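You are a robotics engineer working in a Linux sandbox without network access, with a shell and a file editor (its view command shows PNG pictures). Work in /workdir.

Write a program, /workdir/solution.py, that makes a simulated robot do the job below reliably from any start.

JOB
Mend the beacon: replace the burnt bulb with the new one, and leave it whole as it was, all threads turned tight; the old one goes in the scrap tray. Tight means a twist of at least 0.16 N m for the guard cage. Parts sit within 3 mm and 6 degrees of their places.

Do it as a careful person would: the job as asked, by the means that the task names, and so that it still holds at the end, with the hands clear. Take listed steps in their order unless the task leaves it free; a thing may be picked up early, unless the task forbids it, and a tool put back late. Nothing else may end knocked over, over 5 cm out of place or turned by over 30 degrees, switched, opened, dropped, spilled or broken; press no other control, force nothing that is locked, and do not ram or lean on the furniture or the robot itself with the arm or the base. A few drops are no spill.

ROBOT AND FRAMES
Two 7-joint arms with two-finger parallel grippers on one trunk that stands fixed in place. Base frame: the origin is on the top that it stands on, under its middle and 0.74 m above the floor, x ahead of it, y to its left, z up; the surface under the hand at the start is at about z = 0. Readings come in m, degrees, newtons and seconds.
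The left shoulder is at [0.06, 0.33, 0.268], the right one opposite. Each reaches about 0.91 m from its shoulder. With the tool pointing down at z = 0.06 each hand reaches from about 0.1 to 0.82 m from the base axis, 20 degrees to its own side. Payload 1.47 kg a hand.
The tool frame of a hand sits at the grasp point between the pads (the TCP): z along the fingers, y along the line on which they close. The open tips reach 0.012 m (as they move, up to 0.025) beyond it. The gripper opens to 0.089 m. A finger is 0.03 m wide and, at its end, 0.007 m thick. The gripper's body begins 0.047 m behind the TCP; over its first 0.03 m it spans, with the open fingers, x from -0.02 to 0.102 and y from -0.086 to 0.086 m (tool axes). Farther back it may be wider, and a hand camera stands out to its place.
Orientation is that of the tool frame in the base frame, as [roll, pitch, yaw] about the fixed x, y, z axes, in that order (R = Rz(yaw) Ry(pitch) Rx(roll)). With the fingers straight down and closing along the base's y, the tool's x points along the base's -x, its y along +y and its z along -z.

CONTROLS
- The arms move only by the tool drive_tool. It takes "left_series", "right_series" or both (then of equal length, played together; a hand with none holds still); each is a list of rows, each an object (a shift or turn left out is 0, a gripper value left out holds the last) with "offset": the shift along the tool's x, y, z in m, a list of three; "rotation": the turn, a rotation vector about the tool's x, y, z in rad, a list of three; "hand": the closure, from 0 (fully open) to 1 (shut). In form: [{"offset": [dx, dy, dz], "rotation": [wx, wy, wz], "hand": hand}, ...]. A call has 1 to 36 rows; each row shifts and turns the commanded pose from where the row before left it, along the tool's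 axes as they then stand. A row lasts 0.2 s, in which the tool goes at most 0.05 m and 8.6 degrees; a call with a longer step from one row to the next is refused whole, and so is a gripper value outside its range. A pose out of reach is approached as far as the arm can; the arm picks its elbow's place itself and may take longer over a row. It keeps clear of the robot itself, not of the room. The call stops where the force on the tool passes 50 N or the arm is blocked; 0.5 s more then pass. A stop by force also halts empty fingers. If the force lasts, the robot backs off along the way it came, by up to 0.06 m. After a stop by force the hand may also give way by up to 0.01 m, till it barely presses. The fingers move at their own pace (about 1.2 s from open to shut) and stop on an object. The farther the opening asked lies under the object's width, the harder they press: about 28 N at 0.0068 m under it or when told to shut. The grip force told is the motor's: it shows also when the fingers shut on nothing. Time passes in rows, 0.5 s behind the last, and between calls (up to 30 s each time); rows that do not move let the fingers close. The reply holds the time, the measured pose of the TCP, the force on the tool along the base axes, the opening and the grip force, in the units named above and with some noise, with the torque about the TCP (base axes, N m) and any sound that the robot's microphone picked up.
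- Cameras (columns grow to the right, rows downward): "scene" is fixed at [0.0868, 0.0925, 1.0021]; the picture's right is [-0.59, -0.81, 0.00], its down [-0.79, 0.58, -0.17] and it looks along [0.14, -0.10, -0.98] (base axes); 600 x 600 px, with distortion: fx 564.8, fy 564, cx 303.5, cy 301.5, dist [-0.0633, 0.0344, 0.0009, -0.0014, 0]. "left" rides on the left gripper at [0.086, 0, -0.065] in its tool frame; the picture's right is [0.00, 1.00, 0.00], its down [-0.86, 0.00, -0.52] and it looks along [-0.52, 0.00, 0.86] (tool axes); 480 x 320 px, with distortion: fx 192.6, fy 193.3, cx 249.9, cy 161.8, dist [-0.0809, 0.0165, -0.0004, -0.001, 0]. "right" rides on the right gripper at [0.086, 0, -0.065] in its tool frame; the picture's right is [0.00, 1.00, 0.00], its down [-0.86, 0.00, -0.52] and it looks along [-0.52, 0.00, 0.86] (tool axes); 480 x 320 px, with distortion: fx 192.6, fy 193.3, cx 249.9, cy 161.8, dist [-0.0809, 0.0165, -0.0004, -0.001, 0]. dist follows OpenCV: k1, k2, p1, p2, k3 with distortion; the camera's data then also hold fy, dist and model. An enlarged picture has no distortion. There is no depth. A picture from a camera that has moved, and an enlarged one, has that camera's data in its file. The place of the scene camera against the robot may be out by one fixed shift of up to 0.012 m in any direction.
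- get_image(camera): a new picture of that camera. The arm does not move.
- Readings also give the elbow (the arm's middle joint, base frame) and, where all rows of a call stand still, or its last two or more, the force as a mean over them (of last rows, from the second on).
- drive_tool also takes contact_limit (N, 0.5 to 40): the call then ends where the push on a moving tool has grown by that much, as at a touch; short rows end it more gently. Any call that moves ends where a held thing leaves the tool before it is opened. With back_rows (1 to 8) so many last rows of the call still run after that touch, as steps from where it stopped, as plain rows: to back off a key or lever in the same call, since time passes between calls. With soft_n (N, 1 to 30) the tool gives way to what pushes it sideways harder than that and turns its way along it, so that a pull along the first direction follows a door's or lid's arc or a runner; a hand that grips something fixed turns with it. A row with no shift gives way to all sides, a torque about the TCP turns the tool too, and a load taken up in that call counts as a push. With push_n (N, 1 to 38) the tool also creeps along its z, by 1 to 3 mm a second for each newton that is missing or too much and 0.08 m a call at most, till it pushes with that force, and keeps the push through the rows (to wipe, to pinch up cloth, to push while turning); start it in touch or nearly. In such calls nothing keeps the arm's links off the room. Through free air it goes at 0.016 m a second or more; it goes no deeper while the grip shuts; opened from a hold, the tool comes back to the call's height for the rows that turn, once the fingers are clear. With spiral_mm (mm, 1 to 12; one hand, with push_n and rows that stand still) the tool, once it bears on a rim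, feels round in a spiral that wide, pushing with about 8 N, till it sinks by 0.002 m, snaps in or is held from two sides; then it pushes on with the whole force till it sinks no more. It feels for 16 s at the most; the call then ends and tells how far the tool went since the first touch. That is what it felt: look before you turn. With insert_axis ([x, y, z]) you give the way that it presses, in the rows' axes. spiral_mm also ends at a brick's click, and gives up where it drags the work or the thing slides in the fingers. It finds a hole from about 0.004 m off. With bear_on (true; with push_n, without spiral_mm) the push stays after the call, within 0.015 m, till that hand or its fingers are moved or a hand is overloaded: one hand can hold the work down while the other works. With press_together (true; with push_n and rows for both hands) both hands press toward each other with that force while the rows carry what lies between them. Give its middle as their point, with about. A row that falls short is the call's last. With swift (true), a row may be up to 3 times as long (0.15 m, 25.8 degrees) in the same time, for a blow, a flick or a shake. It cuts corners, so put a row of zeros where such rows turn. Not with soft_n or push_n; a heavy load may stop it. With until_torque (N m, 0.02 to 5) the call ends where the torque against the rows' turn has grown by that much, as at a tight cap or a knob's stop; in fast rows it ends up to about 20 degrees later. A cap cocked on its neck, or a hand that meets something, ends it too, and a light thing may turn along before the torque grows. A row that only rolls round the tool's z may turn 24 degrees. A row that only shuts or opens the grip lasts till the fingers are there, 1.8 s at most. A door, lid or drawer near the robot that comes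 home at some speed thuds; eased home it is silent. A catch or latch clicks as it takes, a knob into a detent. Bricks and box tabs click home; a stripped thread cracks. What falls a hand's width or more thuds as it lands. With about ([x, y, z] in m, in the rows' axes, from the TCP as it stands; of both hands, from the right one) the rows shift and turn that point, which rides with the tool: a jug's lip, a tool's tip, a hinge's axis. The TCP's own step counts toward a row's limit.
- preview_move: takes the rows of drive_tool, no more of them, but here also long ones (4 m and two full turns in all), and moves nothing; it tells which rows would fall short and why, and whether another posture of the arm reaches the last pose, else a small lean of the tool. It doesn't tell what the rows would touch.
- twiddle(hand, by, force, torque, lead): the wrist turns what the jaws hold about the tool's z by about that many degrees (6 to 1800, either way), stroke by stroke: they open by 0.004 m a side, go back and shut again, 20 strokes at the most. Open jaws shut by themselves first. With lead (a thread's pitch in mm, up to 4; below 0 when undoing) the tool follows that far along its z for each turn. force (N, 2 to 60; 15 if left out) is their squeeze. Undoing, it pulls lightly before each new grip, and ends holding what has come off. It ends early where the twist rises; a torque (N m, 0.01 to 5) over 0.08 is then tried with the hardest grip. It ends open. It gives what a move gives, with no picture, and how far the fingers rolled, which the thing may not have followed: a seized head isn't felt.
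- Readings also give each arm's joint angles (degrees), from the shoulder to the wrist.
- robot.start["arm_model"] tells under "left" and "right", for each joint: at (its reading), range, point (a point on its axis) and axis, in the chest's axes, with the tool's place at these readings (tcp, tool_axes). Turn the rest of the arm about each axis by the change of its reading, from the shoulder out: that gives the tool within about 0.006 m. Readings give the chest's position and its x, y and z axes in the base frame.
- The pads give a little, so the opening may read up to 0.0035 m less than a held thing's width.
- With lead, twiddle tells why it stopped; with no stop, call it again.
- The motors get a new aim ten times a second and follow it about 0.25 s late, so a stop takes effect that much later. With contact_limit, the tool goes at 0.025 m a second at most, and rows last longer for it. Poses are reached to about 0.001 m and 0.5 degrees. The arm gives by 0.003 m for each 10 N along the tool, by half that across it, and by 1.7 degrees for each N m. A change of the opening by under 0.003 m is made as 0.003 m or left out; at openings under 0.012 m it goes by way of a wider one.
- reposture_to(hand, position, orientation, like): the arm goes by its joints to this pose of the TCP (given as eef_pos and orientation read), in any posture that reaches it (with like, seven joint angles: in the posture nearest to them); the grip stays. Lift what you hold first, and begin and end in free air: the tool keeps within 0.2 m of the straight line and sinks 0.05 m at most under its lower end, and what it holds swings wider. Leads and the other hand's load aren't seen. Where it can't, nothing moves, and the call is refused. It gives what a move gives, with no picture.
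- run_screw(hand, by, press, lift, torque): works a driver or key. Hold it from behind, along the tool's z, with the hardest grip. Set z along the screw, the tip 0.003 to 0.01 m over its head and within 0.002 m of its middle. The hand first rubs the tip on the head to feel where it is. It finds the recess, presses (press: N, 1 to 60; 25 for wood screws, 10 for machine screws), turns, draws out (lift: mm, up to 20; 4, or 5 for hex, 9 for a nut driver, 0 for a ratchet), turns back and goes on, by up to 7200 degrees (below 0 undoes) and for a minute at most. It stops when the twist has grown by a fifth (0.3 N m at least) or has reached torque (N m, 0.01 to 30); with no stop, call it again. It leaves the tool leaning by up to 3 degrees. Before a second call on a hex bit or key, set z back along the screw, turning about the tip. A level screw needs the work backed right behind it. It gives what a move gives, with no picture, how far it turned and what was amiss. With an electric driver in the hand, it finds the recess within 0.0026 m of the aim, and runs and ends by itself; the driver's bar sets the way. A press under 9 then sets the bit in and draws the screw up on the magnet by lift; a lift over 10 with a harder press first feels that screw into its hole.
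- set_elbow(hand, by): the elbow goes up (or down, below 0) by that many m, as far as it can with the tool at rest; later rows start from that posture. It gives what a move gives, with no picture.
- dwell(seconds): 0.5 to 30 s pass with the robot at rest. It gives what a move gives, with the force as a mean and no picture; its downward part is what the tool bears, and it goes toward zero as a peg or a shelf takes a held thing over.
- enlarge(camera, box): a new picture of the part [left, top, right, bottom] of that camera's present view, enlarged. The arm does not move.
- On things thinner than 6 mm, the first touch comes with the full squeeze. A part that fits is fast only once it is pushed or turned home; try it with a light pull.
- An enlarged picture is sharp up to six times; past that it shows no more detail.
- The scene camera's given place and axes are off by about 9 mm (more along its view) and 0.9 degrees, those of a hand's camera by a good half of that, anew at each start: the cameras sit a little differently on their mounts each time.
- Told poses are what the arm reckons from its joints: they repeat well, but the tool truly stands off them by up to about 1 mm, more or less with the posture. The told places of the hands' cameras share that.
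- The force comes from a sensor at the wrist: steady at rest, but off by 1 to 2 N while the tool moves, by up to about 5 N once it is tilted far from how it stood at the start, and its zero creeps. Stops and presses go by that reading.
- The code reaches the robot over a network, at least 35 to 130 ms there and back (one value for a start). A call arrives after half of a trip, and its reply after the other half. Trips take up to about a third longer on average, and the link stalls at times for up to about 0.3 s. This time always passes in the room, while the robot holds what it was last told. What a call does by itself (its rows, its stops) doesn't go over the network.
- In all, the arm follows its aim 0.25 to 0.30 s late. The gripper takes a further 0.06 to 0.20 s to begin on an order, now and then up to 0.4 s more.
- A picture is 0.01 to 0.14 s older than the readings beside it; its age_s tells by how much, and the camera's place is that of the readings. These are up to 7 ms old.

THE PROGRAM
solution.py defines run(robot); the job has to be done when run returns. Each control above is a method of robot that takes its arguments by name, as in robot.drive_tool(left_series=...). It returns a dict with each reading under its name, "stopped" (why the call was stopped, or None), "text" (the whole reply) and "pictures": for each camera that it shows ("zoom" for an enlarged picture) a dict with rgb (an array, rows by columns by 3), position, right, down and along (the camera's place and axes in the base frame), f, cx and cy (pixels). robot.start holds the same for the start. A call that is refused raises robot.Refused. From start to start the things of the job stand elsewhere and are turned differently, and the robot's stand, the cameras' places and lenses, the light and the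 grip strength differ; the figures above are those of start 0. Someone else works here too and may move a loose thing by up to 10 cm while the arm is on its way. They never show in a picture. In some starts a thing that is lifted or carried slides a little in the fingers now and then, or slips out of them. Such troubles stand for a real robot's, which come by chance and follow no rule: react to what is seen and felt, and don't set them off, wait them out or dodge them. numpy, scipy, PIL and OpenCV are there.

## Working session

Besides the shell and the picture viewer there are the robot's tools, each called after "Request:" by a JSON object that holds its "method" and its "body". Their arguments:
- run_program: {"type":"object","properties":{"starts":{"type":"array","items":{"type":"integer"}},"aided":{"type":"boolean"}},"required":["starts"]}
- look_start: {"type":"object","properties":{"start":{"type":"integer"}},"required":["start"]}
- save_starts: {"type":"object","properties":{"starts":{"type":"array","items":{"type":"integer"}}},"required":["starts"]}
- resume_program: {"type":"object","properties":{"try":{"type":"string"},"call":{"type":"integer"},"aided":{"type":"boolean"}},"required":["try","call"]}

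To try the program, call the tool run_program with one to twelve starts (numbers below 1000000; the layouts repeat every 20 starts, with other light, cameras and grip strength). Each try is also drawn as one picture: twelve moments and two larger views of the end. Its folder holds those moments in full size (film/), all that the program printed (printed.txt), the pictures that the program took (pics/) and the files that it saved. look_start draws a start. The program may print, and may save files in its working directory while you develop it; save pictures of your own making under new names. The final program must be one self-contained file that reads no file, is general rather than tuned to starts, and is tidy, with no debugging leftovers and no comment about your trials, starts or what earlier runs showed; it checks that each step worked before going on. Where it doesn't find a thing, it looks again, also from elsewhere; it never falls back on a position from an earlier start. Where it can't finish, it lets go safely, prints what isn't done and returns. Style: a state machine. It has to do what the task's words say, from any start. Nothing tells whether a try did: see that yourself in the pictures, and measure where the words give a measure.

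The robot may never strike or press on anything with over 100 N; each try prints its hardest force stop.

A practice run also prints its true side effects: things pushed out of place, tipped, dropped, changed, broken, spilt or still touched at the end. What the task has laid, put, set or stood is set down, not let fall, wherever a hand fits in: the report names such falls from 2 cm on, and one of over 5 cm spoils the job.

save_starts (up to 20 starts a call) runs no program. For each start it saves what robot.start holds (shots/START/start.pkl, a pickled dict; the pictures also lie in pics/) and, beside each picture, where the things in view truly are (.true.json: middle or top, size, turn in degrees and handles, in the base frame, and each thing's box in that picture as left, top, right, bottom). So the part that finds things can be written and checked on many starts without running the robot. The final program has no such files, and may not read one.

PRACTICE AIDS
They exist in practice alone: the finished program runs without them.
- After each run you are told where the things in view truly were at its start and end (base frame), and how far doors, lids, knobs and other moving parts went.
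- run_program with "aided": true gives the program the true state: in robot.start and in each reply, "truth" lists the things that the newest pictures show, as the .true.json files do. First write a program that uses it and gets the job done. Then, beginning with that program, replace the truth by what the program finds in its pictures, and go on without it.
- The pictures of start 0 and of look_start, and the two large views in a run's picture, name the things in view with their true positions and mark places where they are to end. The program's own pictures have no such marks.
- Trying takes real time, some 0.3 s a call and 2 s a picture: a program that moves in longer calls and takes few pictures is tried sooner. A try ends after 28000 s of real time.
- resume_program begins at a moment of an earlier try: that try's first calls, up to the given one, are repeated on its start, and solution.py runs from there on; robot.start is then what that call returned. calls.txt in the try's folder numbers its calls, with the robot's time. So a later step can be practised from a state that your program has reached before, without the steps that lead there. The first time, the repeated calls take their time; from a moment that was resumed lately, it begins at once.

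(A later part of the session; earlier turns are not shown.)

```bash
cd /workdir && cat src/c_vision.py
```

```text
# ---------------------------------------------------------------- vision

PLAIN, SURE, LIKELY = 0.63, 0.5, 0.3                    # likenesses: beyond doubt, good enough, worth a closer look
COARSE = np.array([5, 4, 3, 2, 1.5, 1, 1, 0.7]) * MM    # how far edges are looked for, round by round of a fit
FINE = np.array([2, 1.5, 1, 1, 0.7, 0.6]) * MM
HELD = 0.01                                             # the spread of what a fit may not change

COLOURS = {                                             # red, green and blue are shares of the table's grey
    "orange": lambda r, g, b: (r - b > 0.45 * r) & (g - b > 0.2 * r),
    "red": lambda r, g, b: (r - g > 0.3 * r + 0.05) & (g - b < 0.2 * r),
    "blue": lambda r, g, b: b - r > 0.35 * b + 0.03,
    "light": lambda r, g, b: (r > 1.1) & (g > 0.95) & (r > 0.9 * b),
    "paper": lambda r, g, b: (r > 1.3) & (g > 1.2) & (b > 1.05),
    "dark": lambda r, g, b: (g < 0.72) & (b < 0.65) & (r - g < 0.5),
    "steel": lambda r, g, b: (r < 1.15 * b) & (r > 0.55 * b) & (g > 0.3),
}


def finger_reach(opening):
    """How far the tips stand beyond the TCP; their links swing as they close."""
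    return np.sqrt(0.055 ** 2 - (opening / 2 - 0.009) ** 2) - 0.030


def finger_boxes(opening):
    """Corners (low, high) of boxes round the fingers and the palm, in the tool frame."""
    half, tip = opening / 2, finger_reach(opening)
    boxes = [((-0.025, -0.086, -0.08), (0.022, 0.086, -0.046))]
    for depth, outer, top, bottom in ((0.0155, half + 0.008, tip - 0.012, tip),
                                      (0.016, half + 0.017, tip - 0.036, tip - 0.012),
                                      (0.02, half + 0.03, tip - 0.05, tip - 0.036),
                                      (0.02, half + 0.045, -0.046, tip - 0.05)):
        boxes.append(((-depth, half, top), (depth, outer, bottom)))
        boxes.append(((-depth, -outer, top), (depth, -half, bottom)))
    return np.array(boxes)


def camera_pose(picture):
    return frame(picture["position"], np.column_stack([picture[axis] for axis in ("right", "down", "along")]))


class View:
    """An undistorted picture from a hand's camera; mount is the correction to that camera's told place."""

    def __init__(self, picture, mount, tool, opening, grey=None):
        self.told, self.mount, self.tool = camera_pose(picture), mount, tool
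        self.focal, self.centre = picture["f"], np.array([picture["cx"], picture["cy"]])
        self.size, self.slack = np.array(picture["rgb"].shape[1::-1]), 1.0     # an edge is true to `slack` pixels
        self.hand_depth = self._hand_depth(opening)
        self.rgb = cv2.GaussianBlur(picture["rgb"].astype(np.float32), (0, 0), 0.9)
        self._find_edges(self.rgb, 180 / (cv2.GaussianBlur(self.rgb, (0, 0), 10) + 50))
        self.grey = np.median(self.rgb[np.isinf(self.hand_depth)], axis=0) if grey is None else grey
        self.colours = {name: test(*np.moveaxis(self.rgb / self.grey, 2, 0)) for name, test in COLOURS.items()}

    @property
    def pose(self):
        return self.told @ self.mount

    def _rays(self, pixels):
        return np.concatenate([(pixels - self.centre) / self.focal, np.ones_like(pixels[..., :1])], -1)

    def _hand_depth(self, opening):
        """For each pixel, the depth at which the hand blocks the view."""
        camera = inverse(self.tool) @ self.pose
        pixels = np.dstack(np.meshgrid(*(np.arange(0.5, n, 2) for n in self.size)))
        rays = self._rays(pixels) @ camera[:3, :3].T
        depth = np.full(rays.shape[:2], np.inf, np.float32)
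        for box in finger_boxes(opening):
            cuts = (box - camera[:3, 3])[:, None, None] / np.where(rays == 0, 1e-9, rays)
            enter, leave = cuts.min(axis=0).max(axis=-1), cuts.max(axis=0).min(axis=-1)
            depth = np.where((0 < enter) & (enter < leave), np.minimum(depth, enter), depth)
        return cv2.erode(cv2.resize(depth, tuple(self.size.tolist()), interpolation=cv2.INTER_NEAREST), np.ones((3, 3)))

    def _find_edges(self, image, gain=1):
        """Keeps the gradients and, for each of eight directions, the distance to the nearest edge with that normal."""
        self.gradients = [gain * cv2.Sobel(image, cv2.CV_32F, *order, scale=1 / 8) for order in ((1, 0), (0, 1))]
        self.faintest = max(2.0, 3.2 * np.percentile(np.linalg.norm(np.dstack(self.gradients), axis=2), 25))
        channel = np.hypot(*self.gradients).argmax(axis=2)[..., None]
        dx, dy = (np.take_along_axis(g, channel, 2)[..., 0] for g in self.gradients)
        edges = cv2.Canny((dx * 32).astype(np.int16), (dy * 32).astype(np.int16),
                          24 * self.faintest, 40 * self.faintest, L2gradient=True) > 0
        normal = np.degrees(np.arctan2(dy, dx))
        self.edge_distances = np.array([
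            cv2.distanceTransform((~edges | (np.abs(wrap(normal - 22.5 * k, 180)) > 22)).astype(np.uint8),
                                  cv2.DIST_L2, 3) for k in range(8)])

    def silhouettes(self, colour):
        """This view reduced to the filled outlines of what has the colour."""
        mask = cv2.morphologyEx(self.colours[colour].astype(np.uint8), cv2.MORPH_CLOSE, np.ones((5, 5)))
        contours = cv2.findContours(mask, cv2.RETR_EXTERNAL, cv2.CHAIN_APPROX_SIMPLE)[0]
        view = copy.copy(self)
        view.hand_depth = cv2.erode(self.hand_depth, np.ones((25, 25)))
        filled = cv2.drawContours(np.zeros_like(self.rgb), contours, -1, (100, 100, 100), cv2.FILLED)
        view._find_edges(cv2.GaussianBlur(cv2.drawContours(filled, contours, -1, (25, 25, 25)), (0, 0), 0.9))
        view.slack = 2.0
        return view

    def pixels(self, points):
        """Pixels of points given in the camera's frame."""
        return self.centre + self.focal * points[..., :2] / np.maximum(points[..., 2:], 1e-3)

    def project(self, points):
        return self.pixels(apply(inverse(self.pose), points))

    def pixel_size(self, point):
        return np.linalg.norm(point - self.pose[:3, 3]) / self.focal

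    def locate(self, points):
        """Rows and columns of the points, and which are in the picture and not behind the hand."""
        points = apply(inverse(self.pose), points)
        pixels = self.pixels(points)
        u, v = np.moveaxis(np.clip(pixels + 0.5, 0, self.size - 1).astype(int), -1, 0)
        inside = (u > 2) & (v > 2) & (u < self.size[0] - 3) & (v < self.size[1] - 3)
        return v, u, inside & (points[..., 2] < self.hand_depth[v, u])

    def unhidden(self, points, shape, pose, others):
        """Which own-frame points of a shape neither it nor one of the other (shape, pose) pairs hides."""
        eye = self.pose[:3, 3]
        shown = ~shape.hides(points, apply(inverse(pose), eye))
        for other, place in others:
            shown &= ~other.hides(apply(inverse(place) @ pose, points), apply(inverse(place), eye), 0.18)
        return shown

    def outline(self, shape, pose, others=(), thinning=1):
        """The shape's unhidden edges at this pose: own-frame points, their pixels and their normals."""
        points, directions = (a[::thinning] for a in shape.edges(apply(inverse(pose), self.pose[:3, 3])))
        shown = self.unhidden(points, shape, pose, others)
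        points, directions = points[shown], directions[shown]
        pixels = self.project(apply(pose, points))
        along = self.project(apply(pose, points + 1e-4 * directions)) - pixels
        return points, pixels, unit(along[:, ::-1] * [1, -1])

    def match(self, shape, pose, others, reach):
        """For each edge point in sight: the point, its pixel and normal, and the nearest edge's offset and weight."""
        points, pixels, normals = self.outline(shape, pose, others)
        seen = self.locate(apply(pose, points))[2]
        points, pixels, normals = points[seen], pixels[seen], normals[seen]
        if not seen.any():
            return points, pixels, normals, np.zeros(0), np.zeros(0)
        steps = span(reach + 1, 0.5)
        line = (pixels[:, None] + steps[:, None] * normals[:, None]).astype(np.float32)
        dx, dy = (cv2.remap(g, line[..., 0], line[..., 1], cv2.INTER_LINEAR) for g in self.gradients)
        nx, ny = normals[:, 0, None, None], normals[:, 1, None, None]
        across, along = np.linalg.norm(dx * nx + dy * ny, axis=2), np.linalg.norm(dx * ny - dy * nx, axis=2)
        before, here, after = across[:, :-2], across[:, 1:-1], across[:, 2:]
        peak = (here >= before) & (here > after) & (here > self.faintest) & (here > 2 * along[:, 1:-1])
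        weight = peak * here / (here + 3 * self.faintest)
        best = np.arange(len(pixels)), (weight * np.exp(-(steps[1:-1] / reach) ** 2)).argmax(axis=1)
        curvature = np.minimum(before[best] - 2 * here[best] + after[best], -1e-6)
        offset = steps[1:-1][best[1]] + np.clip(0.25 * (before[best] - after[best]) / curvature, -0.5, 0.5)
        return points, pixels, normals, offset, weight[best]

    def coloured(self, thing, pose, shifts, others):
        """For each shift, how well the thing's place has its colour, from 0 to 1."""
        if thing.colour is None:
            return np.ones(len(shifts))
        patches = thing.shape.patches[self.unhidden(thing.shape.patches, thing.shape, pose, others)]
        v, u, seen = self.locate(apply(pose, patches) + shifts[:, None])
        share = (self.colours[thing.colour][v, u] & seen).sum(axis=1) / np.maximum(seen.sum(axis=1), 3)
        return np.minimum(1, share / 0.55)

    def likeness(self, thing, pose, others=()):
        """How well the picture shows the thing at this pose, from 0 to 1."""
        reach = max(self.slack, 0.5 * MM / self.pixel_size(pose[:3, 3]))
        *_, offset, weight = self.match(thing.shape, pose, others, reach)
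        edges = np.sum((weight > 0) & (np.abs(offset) < reach)) / max(len(offset), 40)
        return edges * self.coloured(thing, pose, np.zeros((1, 3)), others)[0]

    def rough_likeness(self, thing, pose, shifts, tolerance, others):
        """A quick likeness for each of many shifts of one pose."""
        scores = self.coloured(thing, pose, shifts, others)
        likely = scores > 0.4
        if not likely.any():
            return 0 * scores
        thinning = 1 + (len(thing.shape.creases) + 2 * len(thing.shape.wires)) // 170
        points, _, normals = self.outline(thing.shape, pose, others, thinning)
        bins = np.round(np.degrees(np.arctan2(normals[:, 1], normals[:, 0])) / 22.5).astype(int) % 8
        v, u, seen = self.locate(apply(pose, points) + shifts[likely, None])
        reach = max(2.0, tolerance / self.pixel_size(pose[:3, 3]))
        hits = np.maximum(0, 1 - (self.edge_distances[bins, v, u] / reach) ** 2) * seen
        scores[likely] *= hits.sum(axis=1) / np.maximum(seen.sum(axis=1), max(0.5 * len(points), 20))
        return scores * likely


def scan(views, thing, poses, shifts, tolerance, others=()):
    """Tries every pose with every shift; gives (score, pose) of each pose's best shift."""
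    results = []
    for pose in poses:
        scores = np.mean([view.rough_likeness(thing, pose, shifts, tolerance, others) for view in views], axis=0)
        results.append((scores.max(), shifted(pose, shifts[scores.argmax()])))
    return results


def best(results, count=1):
    return sorted(results, key=lambda result: -result[0])[:count]


def prefer(expected, unexpected):
    """The best (likeness, pose); an unexpected one has to be clearly better."""
    return max([(likeness + 0.07, likeness, pose) for likeness, pose in expected]
               + [(likeness, likeness, pose) for likeness, pose in unexpected], key=lambda result: result[0])[1:]


def adjust(sights, spread, reaches):
    """Fits parameters x, expected within `spread` of zero, so that the edges of shapes meet those in pictures.

    Each sight is (view, shape, others, place); place(x) gives the shape's pose and the camera's mount.
    """
    x = np.zeros(len(spread))
    for reach in reaches:
        terms = []
        for view, shape, others, place in sights:
            pose, view.mount = place(x)
            size = view.pixel_size(pose[:3, 3])
            window = max(1.5 * view.slack, reach / size)
            points, pixels, normals, offset, weight = view.match(shape, pose, others, window)
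            slopes = []
            for nudge in np.eye(len(x)) * 1e-5:
                moved, mount = place(x + nudge)
                slopes.append(((view.pixels(apply(inverse(view.told @ mount) @ moved, points)) - pixels)
                               * normals).sum(axis=1) / 1e-5)
            noise = 0.8 + 0.5 * MM / size
            terms.append(np.c_[np.transpose(slopes), offset, weight / noise ** 2, np.full(len(offset), window)])
        terms = np.vstack(terms)
        slopes, (offset, weight, window) = terms[:, :-3], terms[:, -3:].T
        step = np.zeros(len(x))
        for _ in range(4):
            robust = weight / (1 + (2.5 * (offset - slopes @ step) / window) ** 2)
            step = np.linalg.solve(slopes.T @ (robust[:, None] * slopes) + np.diag(1 / np.square(spread)),
                                   slopes.T @ (robust * offset) - x / np.square(spread))
        x += step
    return x


def refine(views, thing, pose, spread, others=(), about=None, reaches=FINE):
    """Fits a pose that may shift (mm) and turn (degrees) by `spread` along the axes of the frame `about`.

    Gives (likeness, pose).
    """
    about = frame(pose[:3, 3]) if about is None else about
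    spread = np.r_[np.multiply(spread[:3], MM), np.radians(spread[3:])]

    def fitted(start, reaches):
        local = inverse(about) @ start
        sights = [(view, thing.shape, others, lambda x, mount=view.mount: (about @ twist(x) @ local, mount))
                  for view in views]
        fit = about @ twist(adjust(sights, spread, reaches)) @ local
        return np.mean([view.likeness(thing, fit, others) for view in views]), fit

    results = [fitted(pose, reaches)]
    if len(thing.shape.wires) and LIKELY < results[0][0] < PLAIN:       # a wire may have been met by its far side
        results += [fitted(results[0][1] @ turned("z", spin), FINE[2:]) for spin in (-6, 6)]
    return best(results)[0]
```

```bash
cd /workdir && cat src/d_bench.py src/e_arm.py
```

```text
# ---------------------------------------------------------------- the things on the bench

PITCH, THREAD = 0.002, 0.006    # of the cage's thread: its rise per turn and in all
CELL = 0.004                    # of the height map
MAP_CORNER, MAP_SIZE = np.array([-0.3, -1.0]), np.array([350, 500])


class Thing:
    def __init__(self, name, shape, colour):
        self.name, self.shape, self.colour = name, shape, colour
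        self.pose = None

    def points(self, pose=None):
        return apply(self.pose if pose is None else pose, self.shape.cloud)


class Part(Thing):
    """A loose part, with its origin in the middle of its foot and z along its axis.

    width: between the jaws; floor: how near its foot the fingers may come; seat: its foot's height in the beacon;
    lying: its tilt when it lies on its side; sides: 6, or 0 for a round part.
    """

    def __init__(self, name, shape, colour, width, floor, seat, lying, sides):
        super().__init__(name, shape, colour)
        self.width, self.floor, self.seat, self.lying, self.sides = width, floor, seat, lying, sides
        self.height = shape.cloud[:, 2].max()
        self.shaded = Thing(name, shape, None)      # in the hand's shadow its colour tells nothing

    def middle(self, pose=None):
        return apply(self.pose if pose is None else pose, self.height / 2 * UP)

    def attitudes(self, tilts):
        """The part's poses at these tilts in all headings, resting on z = 0 with its middle over the origin."""
        poses = []
        for angle in tilts:
            for heading in range(0, 360, 15) if angle % 180 else [0]:
                for spin in range(0, 60, 30 if angle % 180 else 15) if self.sides else [0]:
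                    pose = turned("z", heading) @ turned("y", angle) @ turned("z", spin)
                    poses.append(shifted(pose, -np.r_[self.middle(pose)[:2], self.points(pose)[:, 2].min()]))
        return poses


class HeightMap:
    """How high things stand over the table, widened by a margin."""

    def __init__(self, points, margin):
        heights = np.zeros(MAP_SIZE, np.float32)
        np.maximum.at(heights, self._cells(points), points[:, 2])
        size = 2 * round(margin / CELL) + 1
        self.heights = cv2.dilate(heights, cv2.getStructuringElement(cv2.MORPH_ELLIPSE, (size, size)))

    @staticmethod
    def _cells(points):
        return tuple(np.clip((points[:, :2] - MAP_CORNER) / CELL, 0, MAP_SIZE - 1).astype(int).T)

    def clearance(self, points):
        return np.min(points[:, 2] - self.heights[self._cells(points)])


class Bench:
    """What is known of the things. The pose of a part is None while it is held."""

    def __init__(self):
        self.beacon = Thing("beacon", beacon_shape(), "orange")
        self.tray = Thing("scrap tray", tray_shape(), "red")
        self.leaflet = Thing("leaflet", leaflet_shape(), "paper")
        self.cage = Part("guard cage", cage_shape(), "steel", 0.032, 0.081, 0.058, 96, 6)
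        self.dome = Part("dome", dome_shape(), "red", 0.051, 0.030, 0.058, 90, 0)
        self.collar = Part("holding collar", collar_shape(), "blue", 0.041, 0.012, 0.0625, 90, 0)
        self.burnt = Part("burnt bulb", bulb_shape(), "dark", 0.0217, 0.022, 0.058, 97, 6)
        self.bulb = Part("new bulb", bulb_shape(), "light", 0.0217, 0.022, 0.058, 97, 6)
        self.parts = [self.burnt, self.bulb, self.collar, self.dome, self.cage]

    def things(self, but=None):
        return [t for t in (self.beacon, self.tray, self.leaflet, *self.parts) if t.pose is not None and t is not but]

    def others(self, thing, point):
        """(shape, pose) of what may hide a thing that is at this point."""
        return [(t.shape, t.pose) for t in self.things(but=thing)
                if t.shape.solids and apart(t.pose[:3, 3], point) < 0.16]

    def heights(self, margin, but=None):
        return HeightMap(np.vstack([np.zeros((1, 3))] + [t.points() for t in self.things(but)]), margin)

    def socket(self, z=0.0):
        return shifted(self.beacon.pose, z * UP)

    def place_beacon(self, pose):
        """Corrects the beacon's pose, and with it those of the parts on it."""
        for part in self.stack():
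            part.pose = pose @ inverse(self.beacon.pose) @ part.pose
        self.beacon.pose = pose

    def on_beacon(self, part):
        return part.pose is not None and apart(part.middle(), self.socket()[:3, 3]) < 0.045 and part.middle()[2] > 0.06

    def stack(self):
        """The parts on the beacon, innermost first."""
        return [part for part in self.parts if self.on_beacon(part)]

    def top(self):
        return max(thing.points()[:, 2].max() for thing in [self.beacon] + self.stack())

    def on_thread(self):
        """Whether the cage rests on its thread or is screwed on."""
        cage = self.cage
        return (self.on_beacon(cage) and apart(cage.pose[:3, 3], self.socket()[:3, 3]) < 0.004
                and cage.pose[2, 3] < cage.seat + THREAD + 0.003)

    def seated(self, part):
        return (part.pose is not None and tilt(part.pose) < 4
                and np.linalg.norm(part.pose[:3, 3] - self.socket(part.seat)[:3, 3]) < 0.0028)

    def in_tray(self, part):
        if part.pose is None:
            return False
        points = apply(inverse(self.tray.pose), part.points())
        return (np.abs(points[:, :2]) < (0.076, 0.061)).all() and points[:, 2].min() < 0.012

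    def note(self, part, pose):
        """Records where a part was seen, without the slight errors of height and tilt that pictures leave."""
        if tilt(pose) < 5:
            pose = plumb(pose if pose[2, 3] > 0.003 else at_height(pose, 0))
        part.pose = pose
        if part is self.cage and self.on_thread():
            part.pose = frame(self.socket(pose[2, 3])[:3, 3], plumb(pose)[:3, :3])

    def find_flat(self, view, thing, yaws):
        """The likeness and pose of a thing that stays flat on the table."""
        nearest = self.beacon.pose[0, 3] + 0.08 if thing is self.leaflet else 0.05
        places = grid(between(nearest, 0.85, 0.007), span(0.65, 0.007), [0])
        v, u, _ = view.locate(places)
        patch = cv2.morphologyEx(view.colours[thing.colour].astype(np.uint8), cv2.MORPH_OPEN, np.ones((3, 3)))
        places = places[cv2.dilate(patch, np.ones((25, 25)))[v, u] > 0]
        if not len(places):
            return 0.0, None
        if thing is not self.beacon:
            view = view.silhouettes(thing.colour)
        centre = places.mean(axis=0)
        rough = scan([view], thing, [shifted(turned("z", yaw), centre) for yaw in yaws], places - centre, 0.012)
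        return best([refine([view], thing, pose, (10, 10, HELD, HELD, HELD, 4), reaches=2 * COARSE)
                     for _, pose in best(rough, 4)])[0]

    def candidates(self, view, part, centre, radius, tilts):
        """Places round the centre, on the table or on the beacon, where the view seems to show the part."""
        rough, poses = [], part.attitudes(tilts)
        shifts = grid(span(0.03, 0.003), span(0.03, 0.003), [0])
        tall = HeightMap(np.vstack([t.points() for t in (self.beacon, self.leaflet) if t.pose is not None]), 0)
        for tile in centre * (1, 1, 0) + grid(span(radius, 0.06), span(radius, 0.06), [0]):
            if view.locate(tile)[2]:
                found = scan([view], part, [shifted(p, tile) for p in poses], shifts, 0.004, self.others(part, tile))
                rough += best([f for f in found if tall.clearance(part.middle(f[1])[None]) > -0.01])
        socket = self.socket(part.seat)[:3, 3]
        if 0 in tilts and apart(socket, centre) < radius:
            shifts = grid(span(0.015, 0.003), span(0.015, 0.003), between(0, 0.06, 0.004))
            for poses in (part.attitudes([0]), part.attitudes([20, part.lying])):
                rough += best(scan([view], part, [shifted(p, socket) for p in poses], shifts, 0.004,
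                                   self.others(part, socket)))
        return best([self.settle([view], part, pose) for score, pose in best(rough, 6) if score > LIKELY], 3)

    def settle(self, views, part, pose, reaches=COARSE):
        """Refines a part's pose; one view tells little of its height and tilt."""
        high, lean = (0.7, 1.5) if len(views) == 1 else (5, 8)
        others = self.others(part, pose[:3, 3])
        return refine(views, part, pose, (5, 5, high, lean, lean, 10), others, frame(part.middle(pose)), reaches)

    def pinpoint(self, views, part, pose):
        """The likeness and pose, at any tilt, of a part that is near this pose in views from different sides."""
        def judged(start):
            fit = self.settle(views, part, start)[1]
            return np.mean([refine([view], part, fit, (1, 1, 1, 0.3, 0.3, 1), others)[0] for view in views]), fit

        middle, others = part.middle(pose), self.others(part, pose[:3, 3])
        results = [judged(pose)]
        for tilts, rise in (((0, 180), 0.045), ((12, 25, 42, 60, 78, part.lying, 105, 122), 0.018)):
            if best(results)[0][0] < PLAIN:
                poses = [shifted(p, middle - part.middle(p)) for p in part.attitudes(tilts)]
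                shifts = grid(span(0.018, 0.003), span(0.018, 0.003), span(rise, 0.003))
                results += [judged(found) for _, found in best(scan(views, part, poses, shifts, 0.004, others), 5)]
        return best(results)[0]

    def confirm(self, view, part):
        """The likeness and pose of a part that should be about where it was seen."""
        others = self.others(part, part.pose[:3, 3])
        spins = [turned("z", spin) for spin in ([0, 12, 24, 36, 48] if part.sides else [0])]
        shifts, expected = grid(span(0.024, 0.002), span(0.024, 0.002), [0]), []
        if self.on_beacon(part):
            shifts = grid(span(0.004, 0.002), span(0.004, 0.002), span(0.014, 0.002))
            homes = [self.socket(part.seat) @ spin for spin in spins]
            home = best(scan([view], part, homes, np.zeros((1, 3)), 0.002, others))[0][1]
            expected = [refine([view], part, home, (0.5, 0.5, 0.3, 0.3, 0.3, 5), others)]
        rough = scan([view], part, [part.pose @ spin for spin in spins], shifts, 0.003, others)
        starts = [part.pose] + [pose for _, pose in best(rough, 3)]
        likeness, pose = prefer(expected, [self.settle([view], part, pose, COARSE[2:]) for pose in starts])
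        if part is self.collar and not self.on_beacon(part):        # only their chamfers tell its two ends apart
            flipped = pose @ frame(part.height * UP) @ turned("y", 180)
            return prefer([(likeness, pose)], [self.settle([view], part, flipped, FINE)])
        return likeness, pose

    def between_jaws(self, view, part):
        """The likeness and pose of a part that the open hand stands round."""
        return refine([view], part.shaded, part.pose, (3, 3, 0.7, 1.5, 1.5, 5), self.others(part, part.pose[:3, 3]),
                      frame(part.middle()), COARSE[2:])

    def in_hand(self, view, part, hold):
        """The likeness and the pose in the tool frame of a held part, which may have slid and swung."""
        pinch, pose = view.tool @ frame((0, 0, 0.012)), view.tool @ hold
        others, shaded = self.others(part, pinch[:3, 3]), part.shaded
        spins = [turned("z", spin) for spin in ([0, 15, 30, 45] if part.sides else [0])]
        slides = between(-0.012, 0.036, 0.001)

        def fits(swings, across, count):
            poses = [pinch @ turned("y", swing) @ inverse(pinch) @ pose @ spin for swing in swings for spin in spins]
            shifts = grid(across, [0], slides) @ view.tool[:3, :3].T
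            return [found for _, found in best(scan([view], shaded, poses, shifts, 0.002, others), count)]

        def swung(start):
            return refine([view], shaded, start, (2, 0.3, 3, 0.7, 3, 3), others, pinch, COARSE[2:])

        straight = [refine([view], shaded, start, (0.4, 0.3, 2, 0.2, 0.2, 3), others, pinch)
                    for start in [pose] + fits([0], [0], 2)]
        askew = [swung(best(straight)[0][1])]
        if best(straight + askew)[0][0] < PLAIN:
            askew += [swung(start) for start in fits(span(36, 6), span(0.014, 0.002), 4)]
        likeness, pose = prefer(straight, askew)
        return likeness, inverse(view.tool) @ pose

    def sight_beacon(self, view, load):
        """Corrects the beacon's place by a view past the load, a (shape, pose) pair."""
        others = [load] + [(part.shape, part.pose) for part in self.stack()]
        likeness, pose = refine([view], self.beacon, self.beacon.pose, (1, 1, HELD, HELD, HELD, HELD), others)
        if likeness > SURE:
            self.place_beacon(plumb(at_height(pose, 0)))

    def calibrate(self, views):
        """Fits the camera's mount and the beacon's pose to views from all sides; gives the likeness and both."""
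        beacon, stack = self.beacon, [(part.shape, part.pose) for part in self.stack()]
        shifts = grid(span(0.024, 0.002), span(0.024, 0.002), [0])
        seen = [scan([view], beacon, [beacon.pose], shifts, 0.005, stack)[0][1][:3, 3] for view in views]
        start = frame(np.mean(seen, axis=0), beacon.pose[:3, :3])

        def placed(z):
            return lambda x: (start @ twist([x[6], x[7], z, 0, 0, x[8]]), twist(x[:6]))

        spread = [0.004, 0.004, 0.008, 0.01, 0.01, 0.01, 0.004, 0.004, 0.02]
        sights = [(view, beacon.shape, stack, placed(0)) for view in views]
        if self.seated(self.cage):
            sights += [(view, self.cage.shape, stack[:-1], placed(self.cage.seat)) for view in views]
        x = adjust(sights, spread, np.r_[0.01, 0.008, 0.006, COARSE, FINE[-2:]])
        pose, mount = placed(0)(x)
        return min(view.likeness(beacon, pose, stack) for view in views), mount, pose


# ---------------------------------------------------------------- the arm

WIDEST = 0.0888
DOWN = frame(rotation=np.diag([-1.0, 1.0, -1.0]))
HAND_BOXES = np.array([((0.02, -0.022, -0.1), (0.102, 0.022, -0.047)),      # camera
                       ((-0.042, -0.06, -0.2), (0.042, 0.06, -0.08))])      # gripper body


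class Interrupted(Exception):
    """A move was stopped unexpectedly, or the held part is gone."""


def hand_pose(position, yaw, swing=np.zeros(3)):
    """The fingers down at this yaw, then swung by a rotation vector."""
    return twist(np.r_[position, swing]) @ turned("z", yaw) @ DOWN


def yaw_and_swing(pose):
    swing = unit(np.cross(pose[:3, 2], UP)) * np.radians(180 - tilt(pose))
    return bearing(-(twist(np.r_[0, 0, 0, -swing]) @ pose)[:2, 0]), swing


def gap(a, b):
    """The distance and the angle between two poses."""
    return np.linalg.norm(a[:3, 3] - b[:3, 3]), np.degrees(Rotation.from_matrix(a[:3, :3].T @ b[:3, :3]).magnitude())


def within(a, b, distance, degrees):
    return np.less(gap(a, b), (distance, degrees)).all()


def way(start, goal, step, turn=None):
    """Poses that lead from start to goal in a straight line; turn is the change of yaw, if not the shortest."""
    (yaw, swing), (end_yaw, end_swing) = yaw_and_swing(start), yaw_and_swing(goal)
    turn = wrap(end_yaw - yaw) if turn is None else turn
    rows = max(1, gap(start, goal)[0] / step, (abs(turn) + np.degrees(np.linalg.norm(end_swing - swing))) / 7.5)
    return [hand_pose(start[:3, 3] + s * (goal[:3, 3] - start[:3, 3]), yaw + s * turn, swing + s * (end_swing - swing))
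            for s in between(0, 1, 1 / rows)[1:]]


def arc(start, goal, step, turn, pivot):
    """Like way(), but swinging round the pivot as seen from above."""
    ends = [(pose[:3, 3] - pivot) * (1, 1, 0) for pose in (start, goal)]
    (near, far), sweep = np.linalg.norm(ends, axis=1), wrap(bearing(ends[1]) - bearing(ends[0]))
    length = np.linalg.norm([far - near, max(near, far) * np.radians(sweep), (goal - start)[2, 3]])
    poses = way(start, goal, step * (gap(start, goal)[0] + MM) / (length + MM), turn)
    for s, pose in zip(np.linspace(0, 1, len(poses) + 1)[1:], poses):
        pose[:2, 3] = (pivot + apply(turned("z", s * sweep), unit(ends[0])) * (near + s * (far - near)))[:2]
    return poses


def as_rows(poses):
    steps = [inverse(a) @ b for a, b in zip(poses, poses[1:])]
    return [{"offset": step[:3, 3].round(8).tolist(),
             "rotation": Rotation.from_matrix(step[:3, :3]).as_rotvec().round(8).tolist()} for step in steps]


@functools.lru_cache
def hand_points(opening):
    """Points that fill the hand and ring the wrist, in the tool frame."""
    points = [circle(radius, z, 0.015) for radius, z in grid([0.06, 0.09, 0.12], [-0.2, -0.23, -0.26])]
    for low, high in np.vstack([finger_boxes(opening), HAND_BOXES]):
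        points.append(grid(*(between(a, b, 0.008 if high[2] > -0.02 else 0.02) for a, b in zip(low, high))))
    return np.vstack(points)


class Arm:
    """One arm with its gripper and camera. `aim` is the pose that it was last sent to."""

    def __init__(self, robot, side):
        model = robot.start["arm_model"][side]
        self.robot, self.side, self.reply = robot, side, robot.start
        self.shoulder = np.add(robot.start["chest position"], model["point"][0])
        self.wrist_sense = np.sign(model["axis"][6][2])
        self.first_posture = list(self.read("joint angles"))
        self.offset, self.twist_zero = np.zeros(3), 0.0     # corrections to the readings
        self.aim, self.opening, self.squeezing = self.pose, WIDEST, False
        self.lens = robot.start["pictures"][side]
        self.camera = inverse(self.pose) @ camera_pose(self.lens)
        self.mount, self.grey, self.beacon = np.eye(4), None, None

    def read(self, name):
        return self.reply[f"{self.side}_{name}"]

    @property
    def pose(self):
        rotation = Rotation.from_euler("xyz", self.read("orientation"), degrees=True)
        return frame(self.read("eef_pos") + self.offset, rotation.as_matrix())

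    @property
    def wrist(self):
        """The last joint's angle, counted so that it grows with the hand's yaw."""
        return self.wrist_sense * self.read("joint angles")[6]

    @property
    def twist(self):
        return self.read("wrist_torque")[2] - self.twist_zero

    def tare(self):
        self.twist_zero += self.twist

    def holds(self):
        return self.squeezing and self.read("gripper_width") > self.opening + 0.002

    def turn_to(self, goal):
        """The change of yaw that takes the hand to the goal with the wrist within its range, and its angle there."""
        here, there = (bearing(apply(pose, (0, 0, -0.25)) - self.shoulder) for pose in (self.aim, goal))
        change = wrap(yaw_and_swing(goal)[0] - yaw_and_swing(self.aim)[0])
        wrist = self.wrist + change - wrap(there - here)
        return change + wrap(wrist) - wrist, wrap(wrist)

    def reaches(self, poses):
        rows = as_rows([self.aim] + poses[::-1 - len(poses) // 30][::-1])
        return "every row is in reach" in self.robot.preview_move(**{f"{self.side}_series": rows})["text"]

    def _drive(self, poses, **stops):
        """Runs through the poses; gives whether one of the stops ended the move."""
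        for first in range(0, len(poses), 36):
            start, batch = self.aim, poses[first:first + 36]
            self.reply = self.robot.drive_tool(**{f"{self.side}_series": as_rows([start] + batch)}, **stops)
            self.aim, stopped = batch[-1], self.reply["stopped"]
            dropped = self.squeezing and (not self.holds() or "left the tool" in str(stopped))
            felt = bool(stopped and stops and not dropped)
            if "push_n" in stops or felt:
                line = start[:3, 2] if "push_n" in stops else unit(self.aim[:3, 3] - start[:3, 3])
                self.aim = shifted(self.aim, line * ((self.pose - self.aim)[:3, 3] @ line))
            if (stopped and not (felt and "contact_limit" in stops)) or not self._arrives():
                self.aim = self.pose
            if dropped:
                self.squeezing = False
                raise Interrupted("the part has left the fingers")
            if stopped and not felt:
                raise Interrupted(stopped)
            if felt:
                return True
        return False

    def _arrives(self):
        """Gives a lagging arm time to catch up with its aim; gives whether it has."""
        for _ in range(5):
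            before = self.pose
            if within(self.aim, before, 0.0015, 0.8):
                return True
            self.reply = self.robot.dwell(seconds=0.5)
            if within(before, self.pose, 0.0004, 0.2):
                break
        return False

    def follow(self, poses):
        """Runs through the poses and comes to rest."""
        self._drive(poses + poses[-1:] * 2)

    def move(self, goal, step=0.02):
        self.follow(way(self.aim, goal, step))

    def feel(self, goal, force, step=0.0025):
        """Moves slowly until the push has grown by the force; gives whether it has."""
        return self._drive(way(self.aim, goal, step), contact_limit=force)

    def feel_round(self):
        """Presses lightly and feels round in a spiral until what is held sinks into its hole."""
        self._drive([self.aim] * 3, push_n=4, spiral_mm=4)

    def roll(self, degrees, rise=0.0, step=20, **stops):
        """Turns a hand that points down anticlockwise, as seen from above."""
        motion = -np.array([0, 0, rise, 0, 0, np.radians(degrees)])
        return self._drive([self.aim @ twist(s * motion) for s in between(0, 1, step / max(abs(degrees), 1))[1:]],
                           **stops)

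    def back_off(self, distance):
        self.move(self.aim @ frame((0, 0, -distance)), 0.012)

    def set_opening(self, opening):
        if opening != self.opening:
            self.reply = self.robot.drive_tool(**{f"{self.side}_series": [{"hand": 1 - opening / WIDEST}]})
        self.opening, self.squeezing = opening, False

    def squeeze(self, width):
        """Shuts on a thing of about this width; gives whether it is between the jaws."""
        self.set_opening(width - 0.009)
        self.squeezing = -0.004 < self.read("gripper_width") - width < 0.005
        return self.squeezing

    def ease_posture(self):
        """Goes back toward the first posture, with the tool in free air."""
        try:
            self.reply = self.robot.reposture_to(hand=self.side, position=self.read("eef_pos"),
                                                 orientation=self.read("orientation"), like=self.first_posture)
            self.aim = self.pose
        except self.robot.Refused:
            pass

    def look(self, point=None, half=None):
        """A view of all that the camera sees, or of what lies within `half` of the point.

        The picture tells the hand's pose more finely than the readings do, so the next move starts from that.
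        """
        size = np.array(self.lens["rgb"].shape[1::-1])
        box = np.r_[0, 0, size]
        if point is not None:
            x, y, depth = apply(inverse(self.pose @ self.camera @ self.mount), point)
            ray, depth = np.array([x, y]) / max(depth, 0.03), max(depth, 0.03)
            bend = 1 + np.polyval(np.r_[self.lens["dist"][1::-1], 0], min(ray @ ray, 2))
            centre = np.clip(self.lens["f"] * ray * bend + (self.lens["cx"], self.lens["cy"]), 20, size - 20)
            reach = self.lens["f"] * half / depth * size / size[1]
            box = np.r_[np.maximum(centre - reach, 0), np.minimum(centre + reach, size)]
        picture = self.robot.enlarge(camera=self.side, box=box.round().astype(int).tolist())["pictures"]["zoom"]
        self.aim = camera_pose(picture) @ inverse(self.camera)
        self.offset += (self.aim - self.pose)[:3, 3]
        view = View(picture, self.mount, self.aim, self.read("gripper_width"), None if point is None else self.grey)
        self.grey = view.grey if self.grey is None else self.grey
        return view
```

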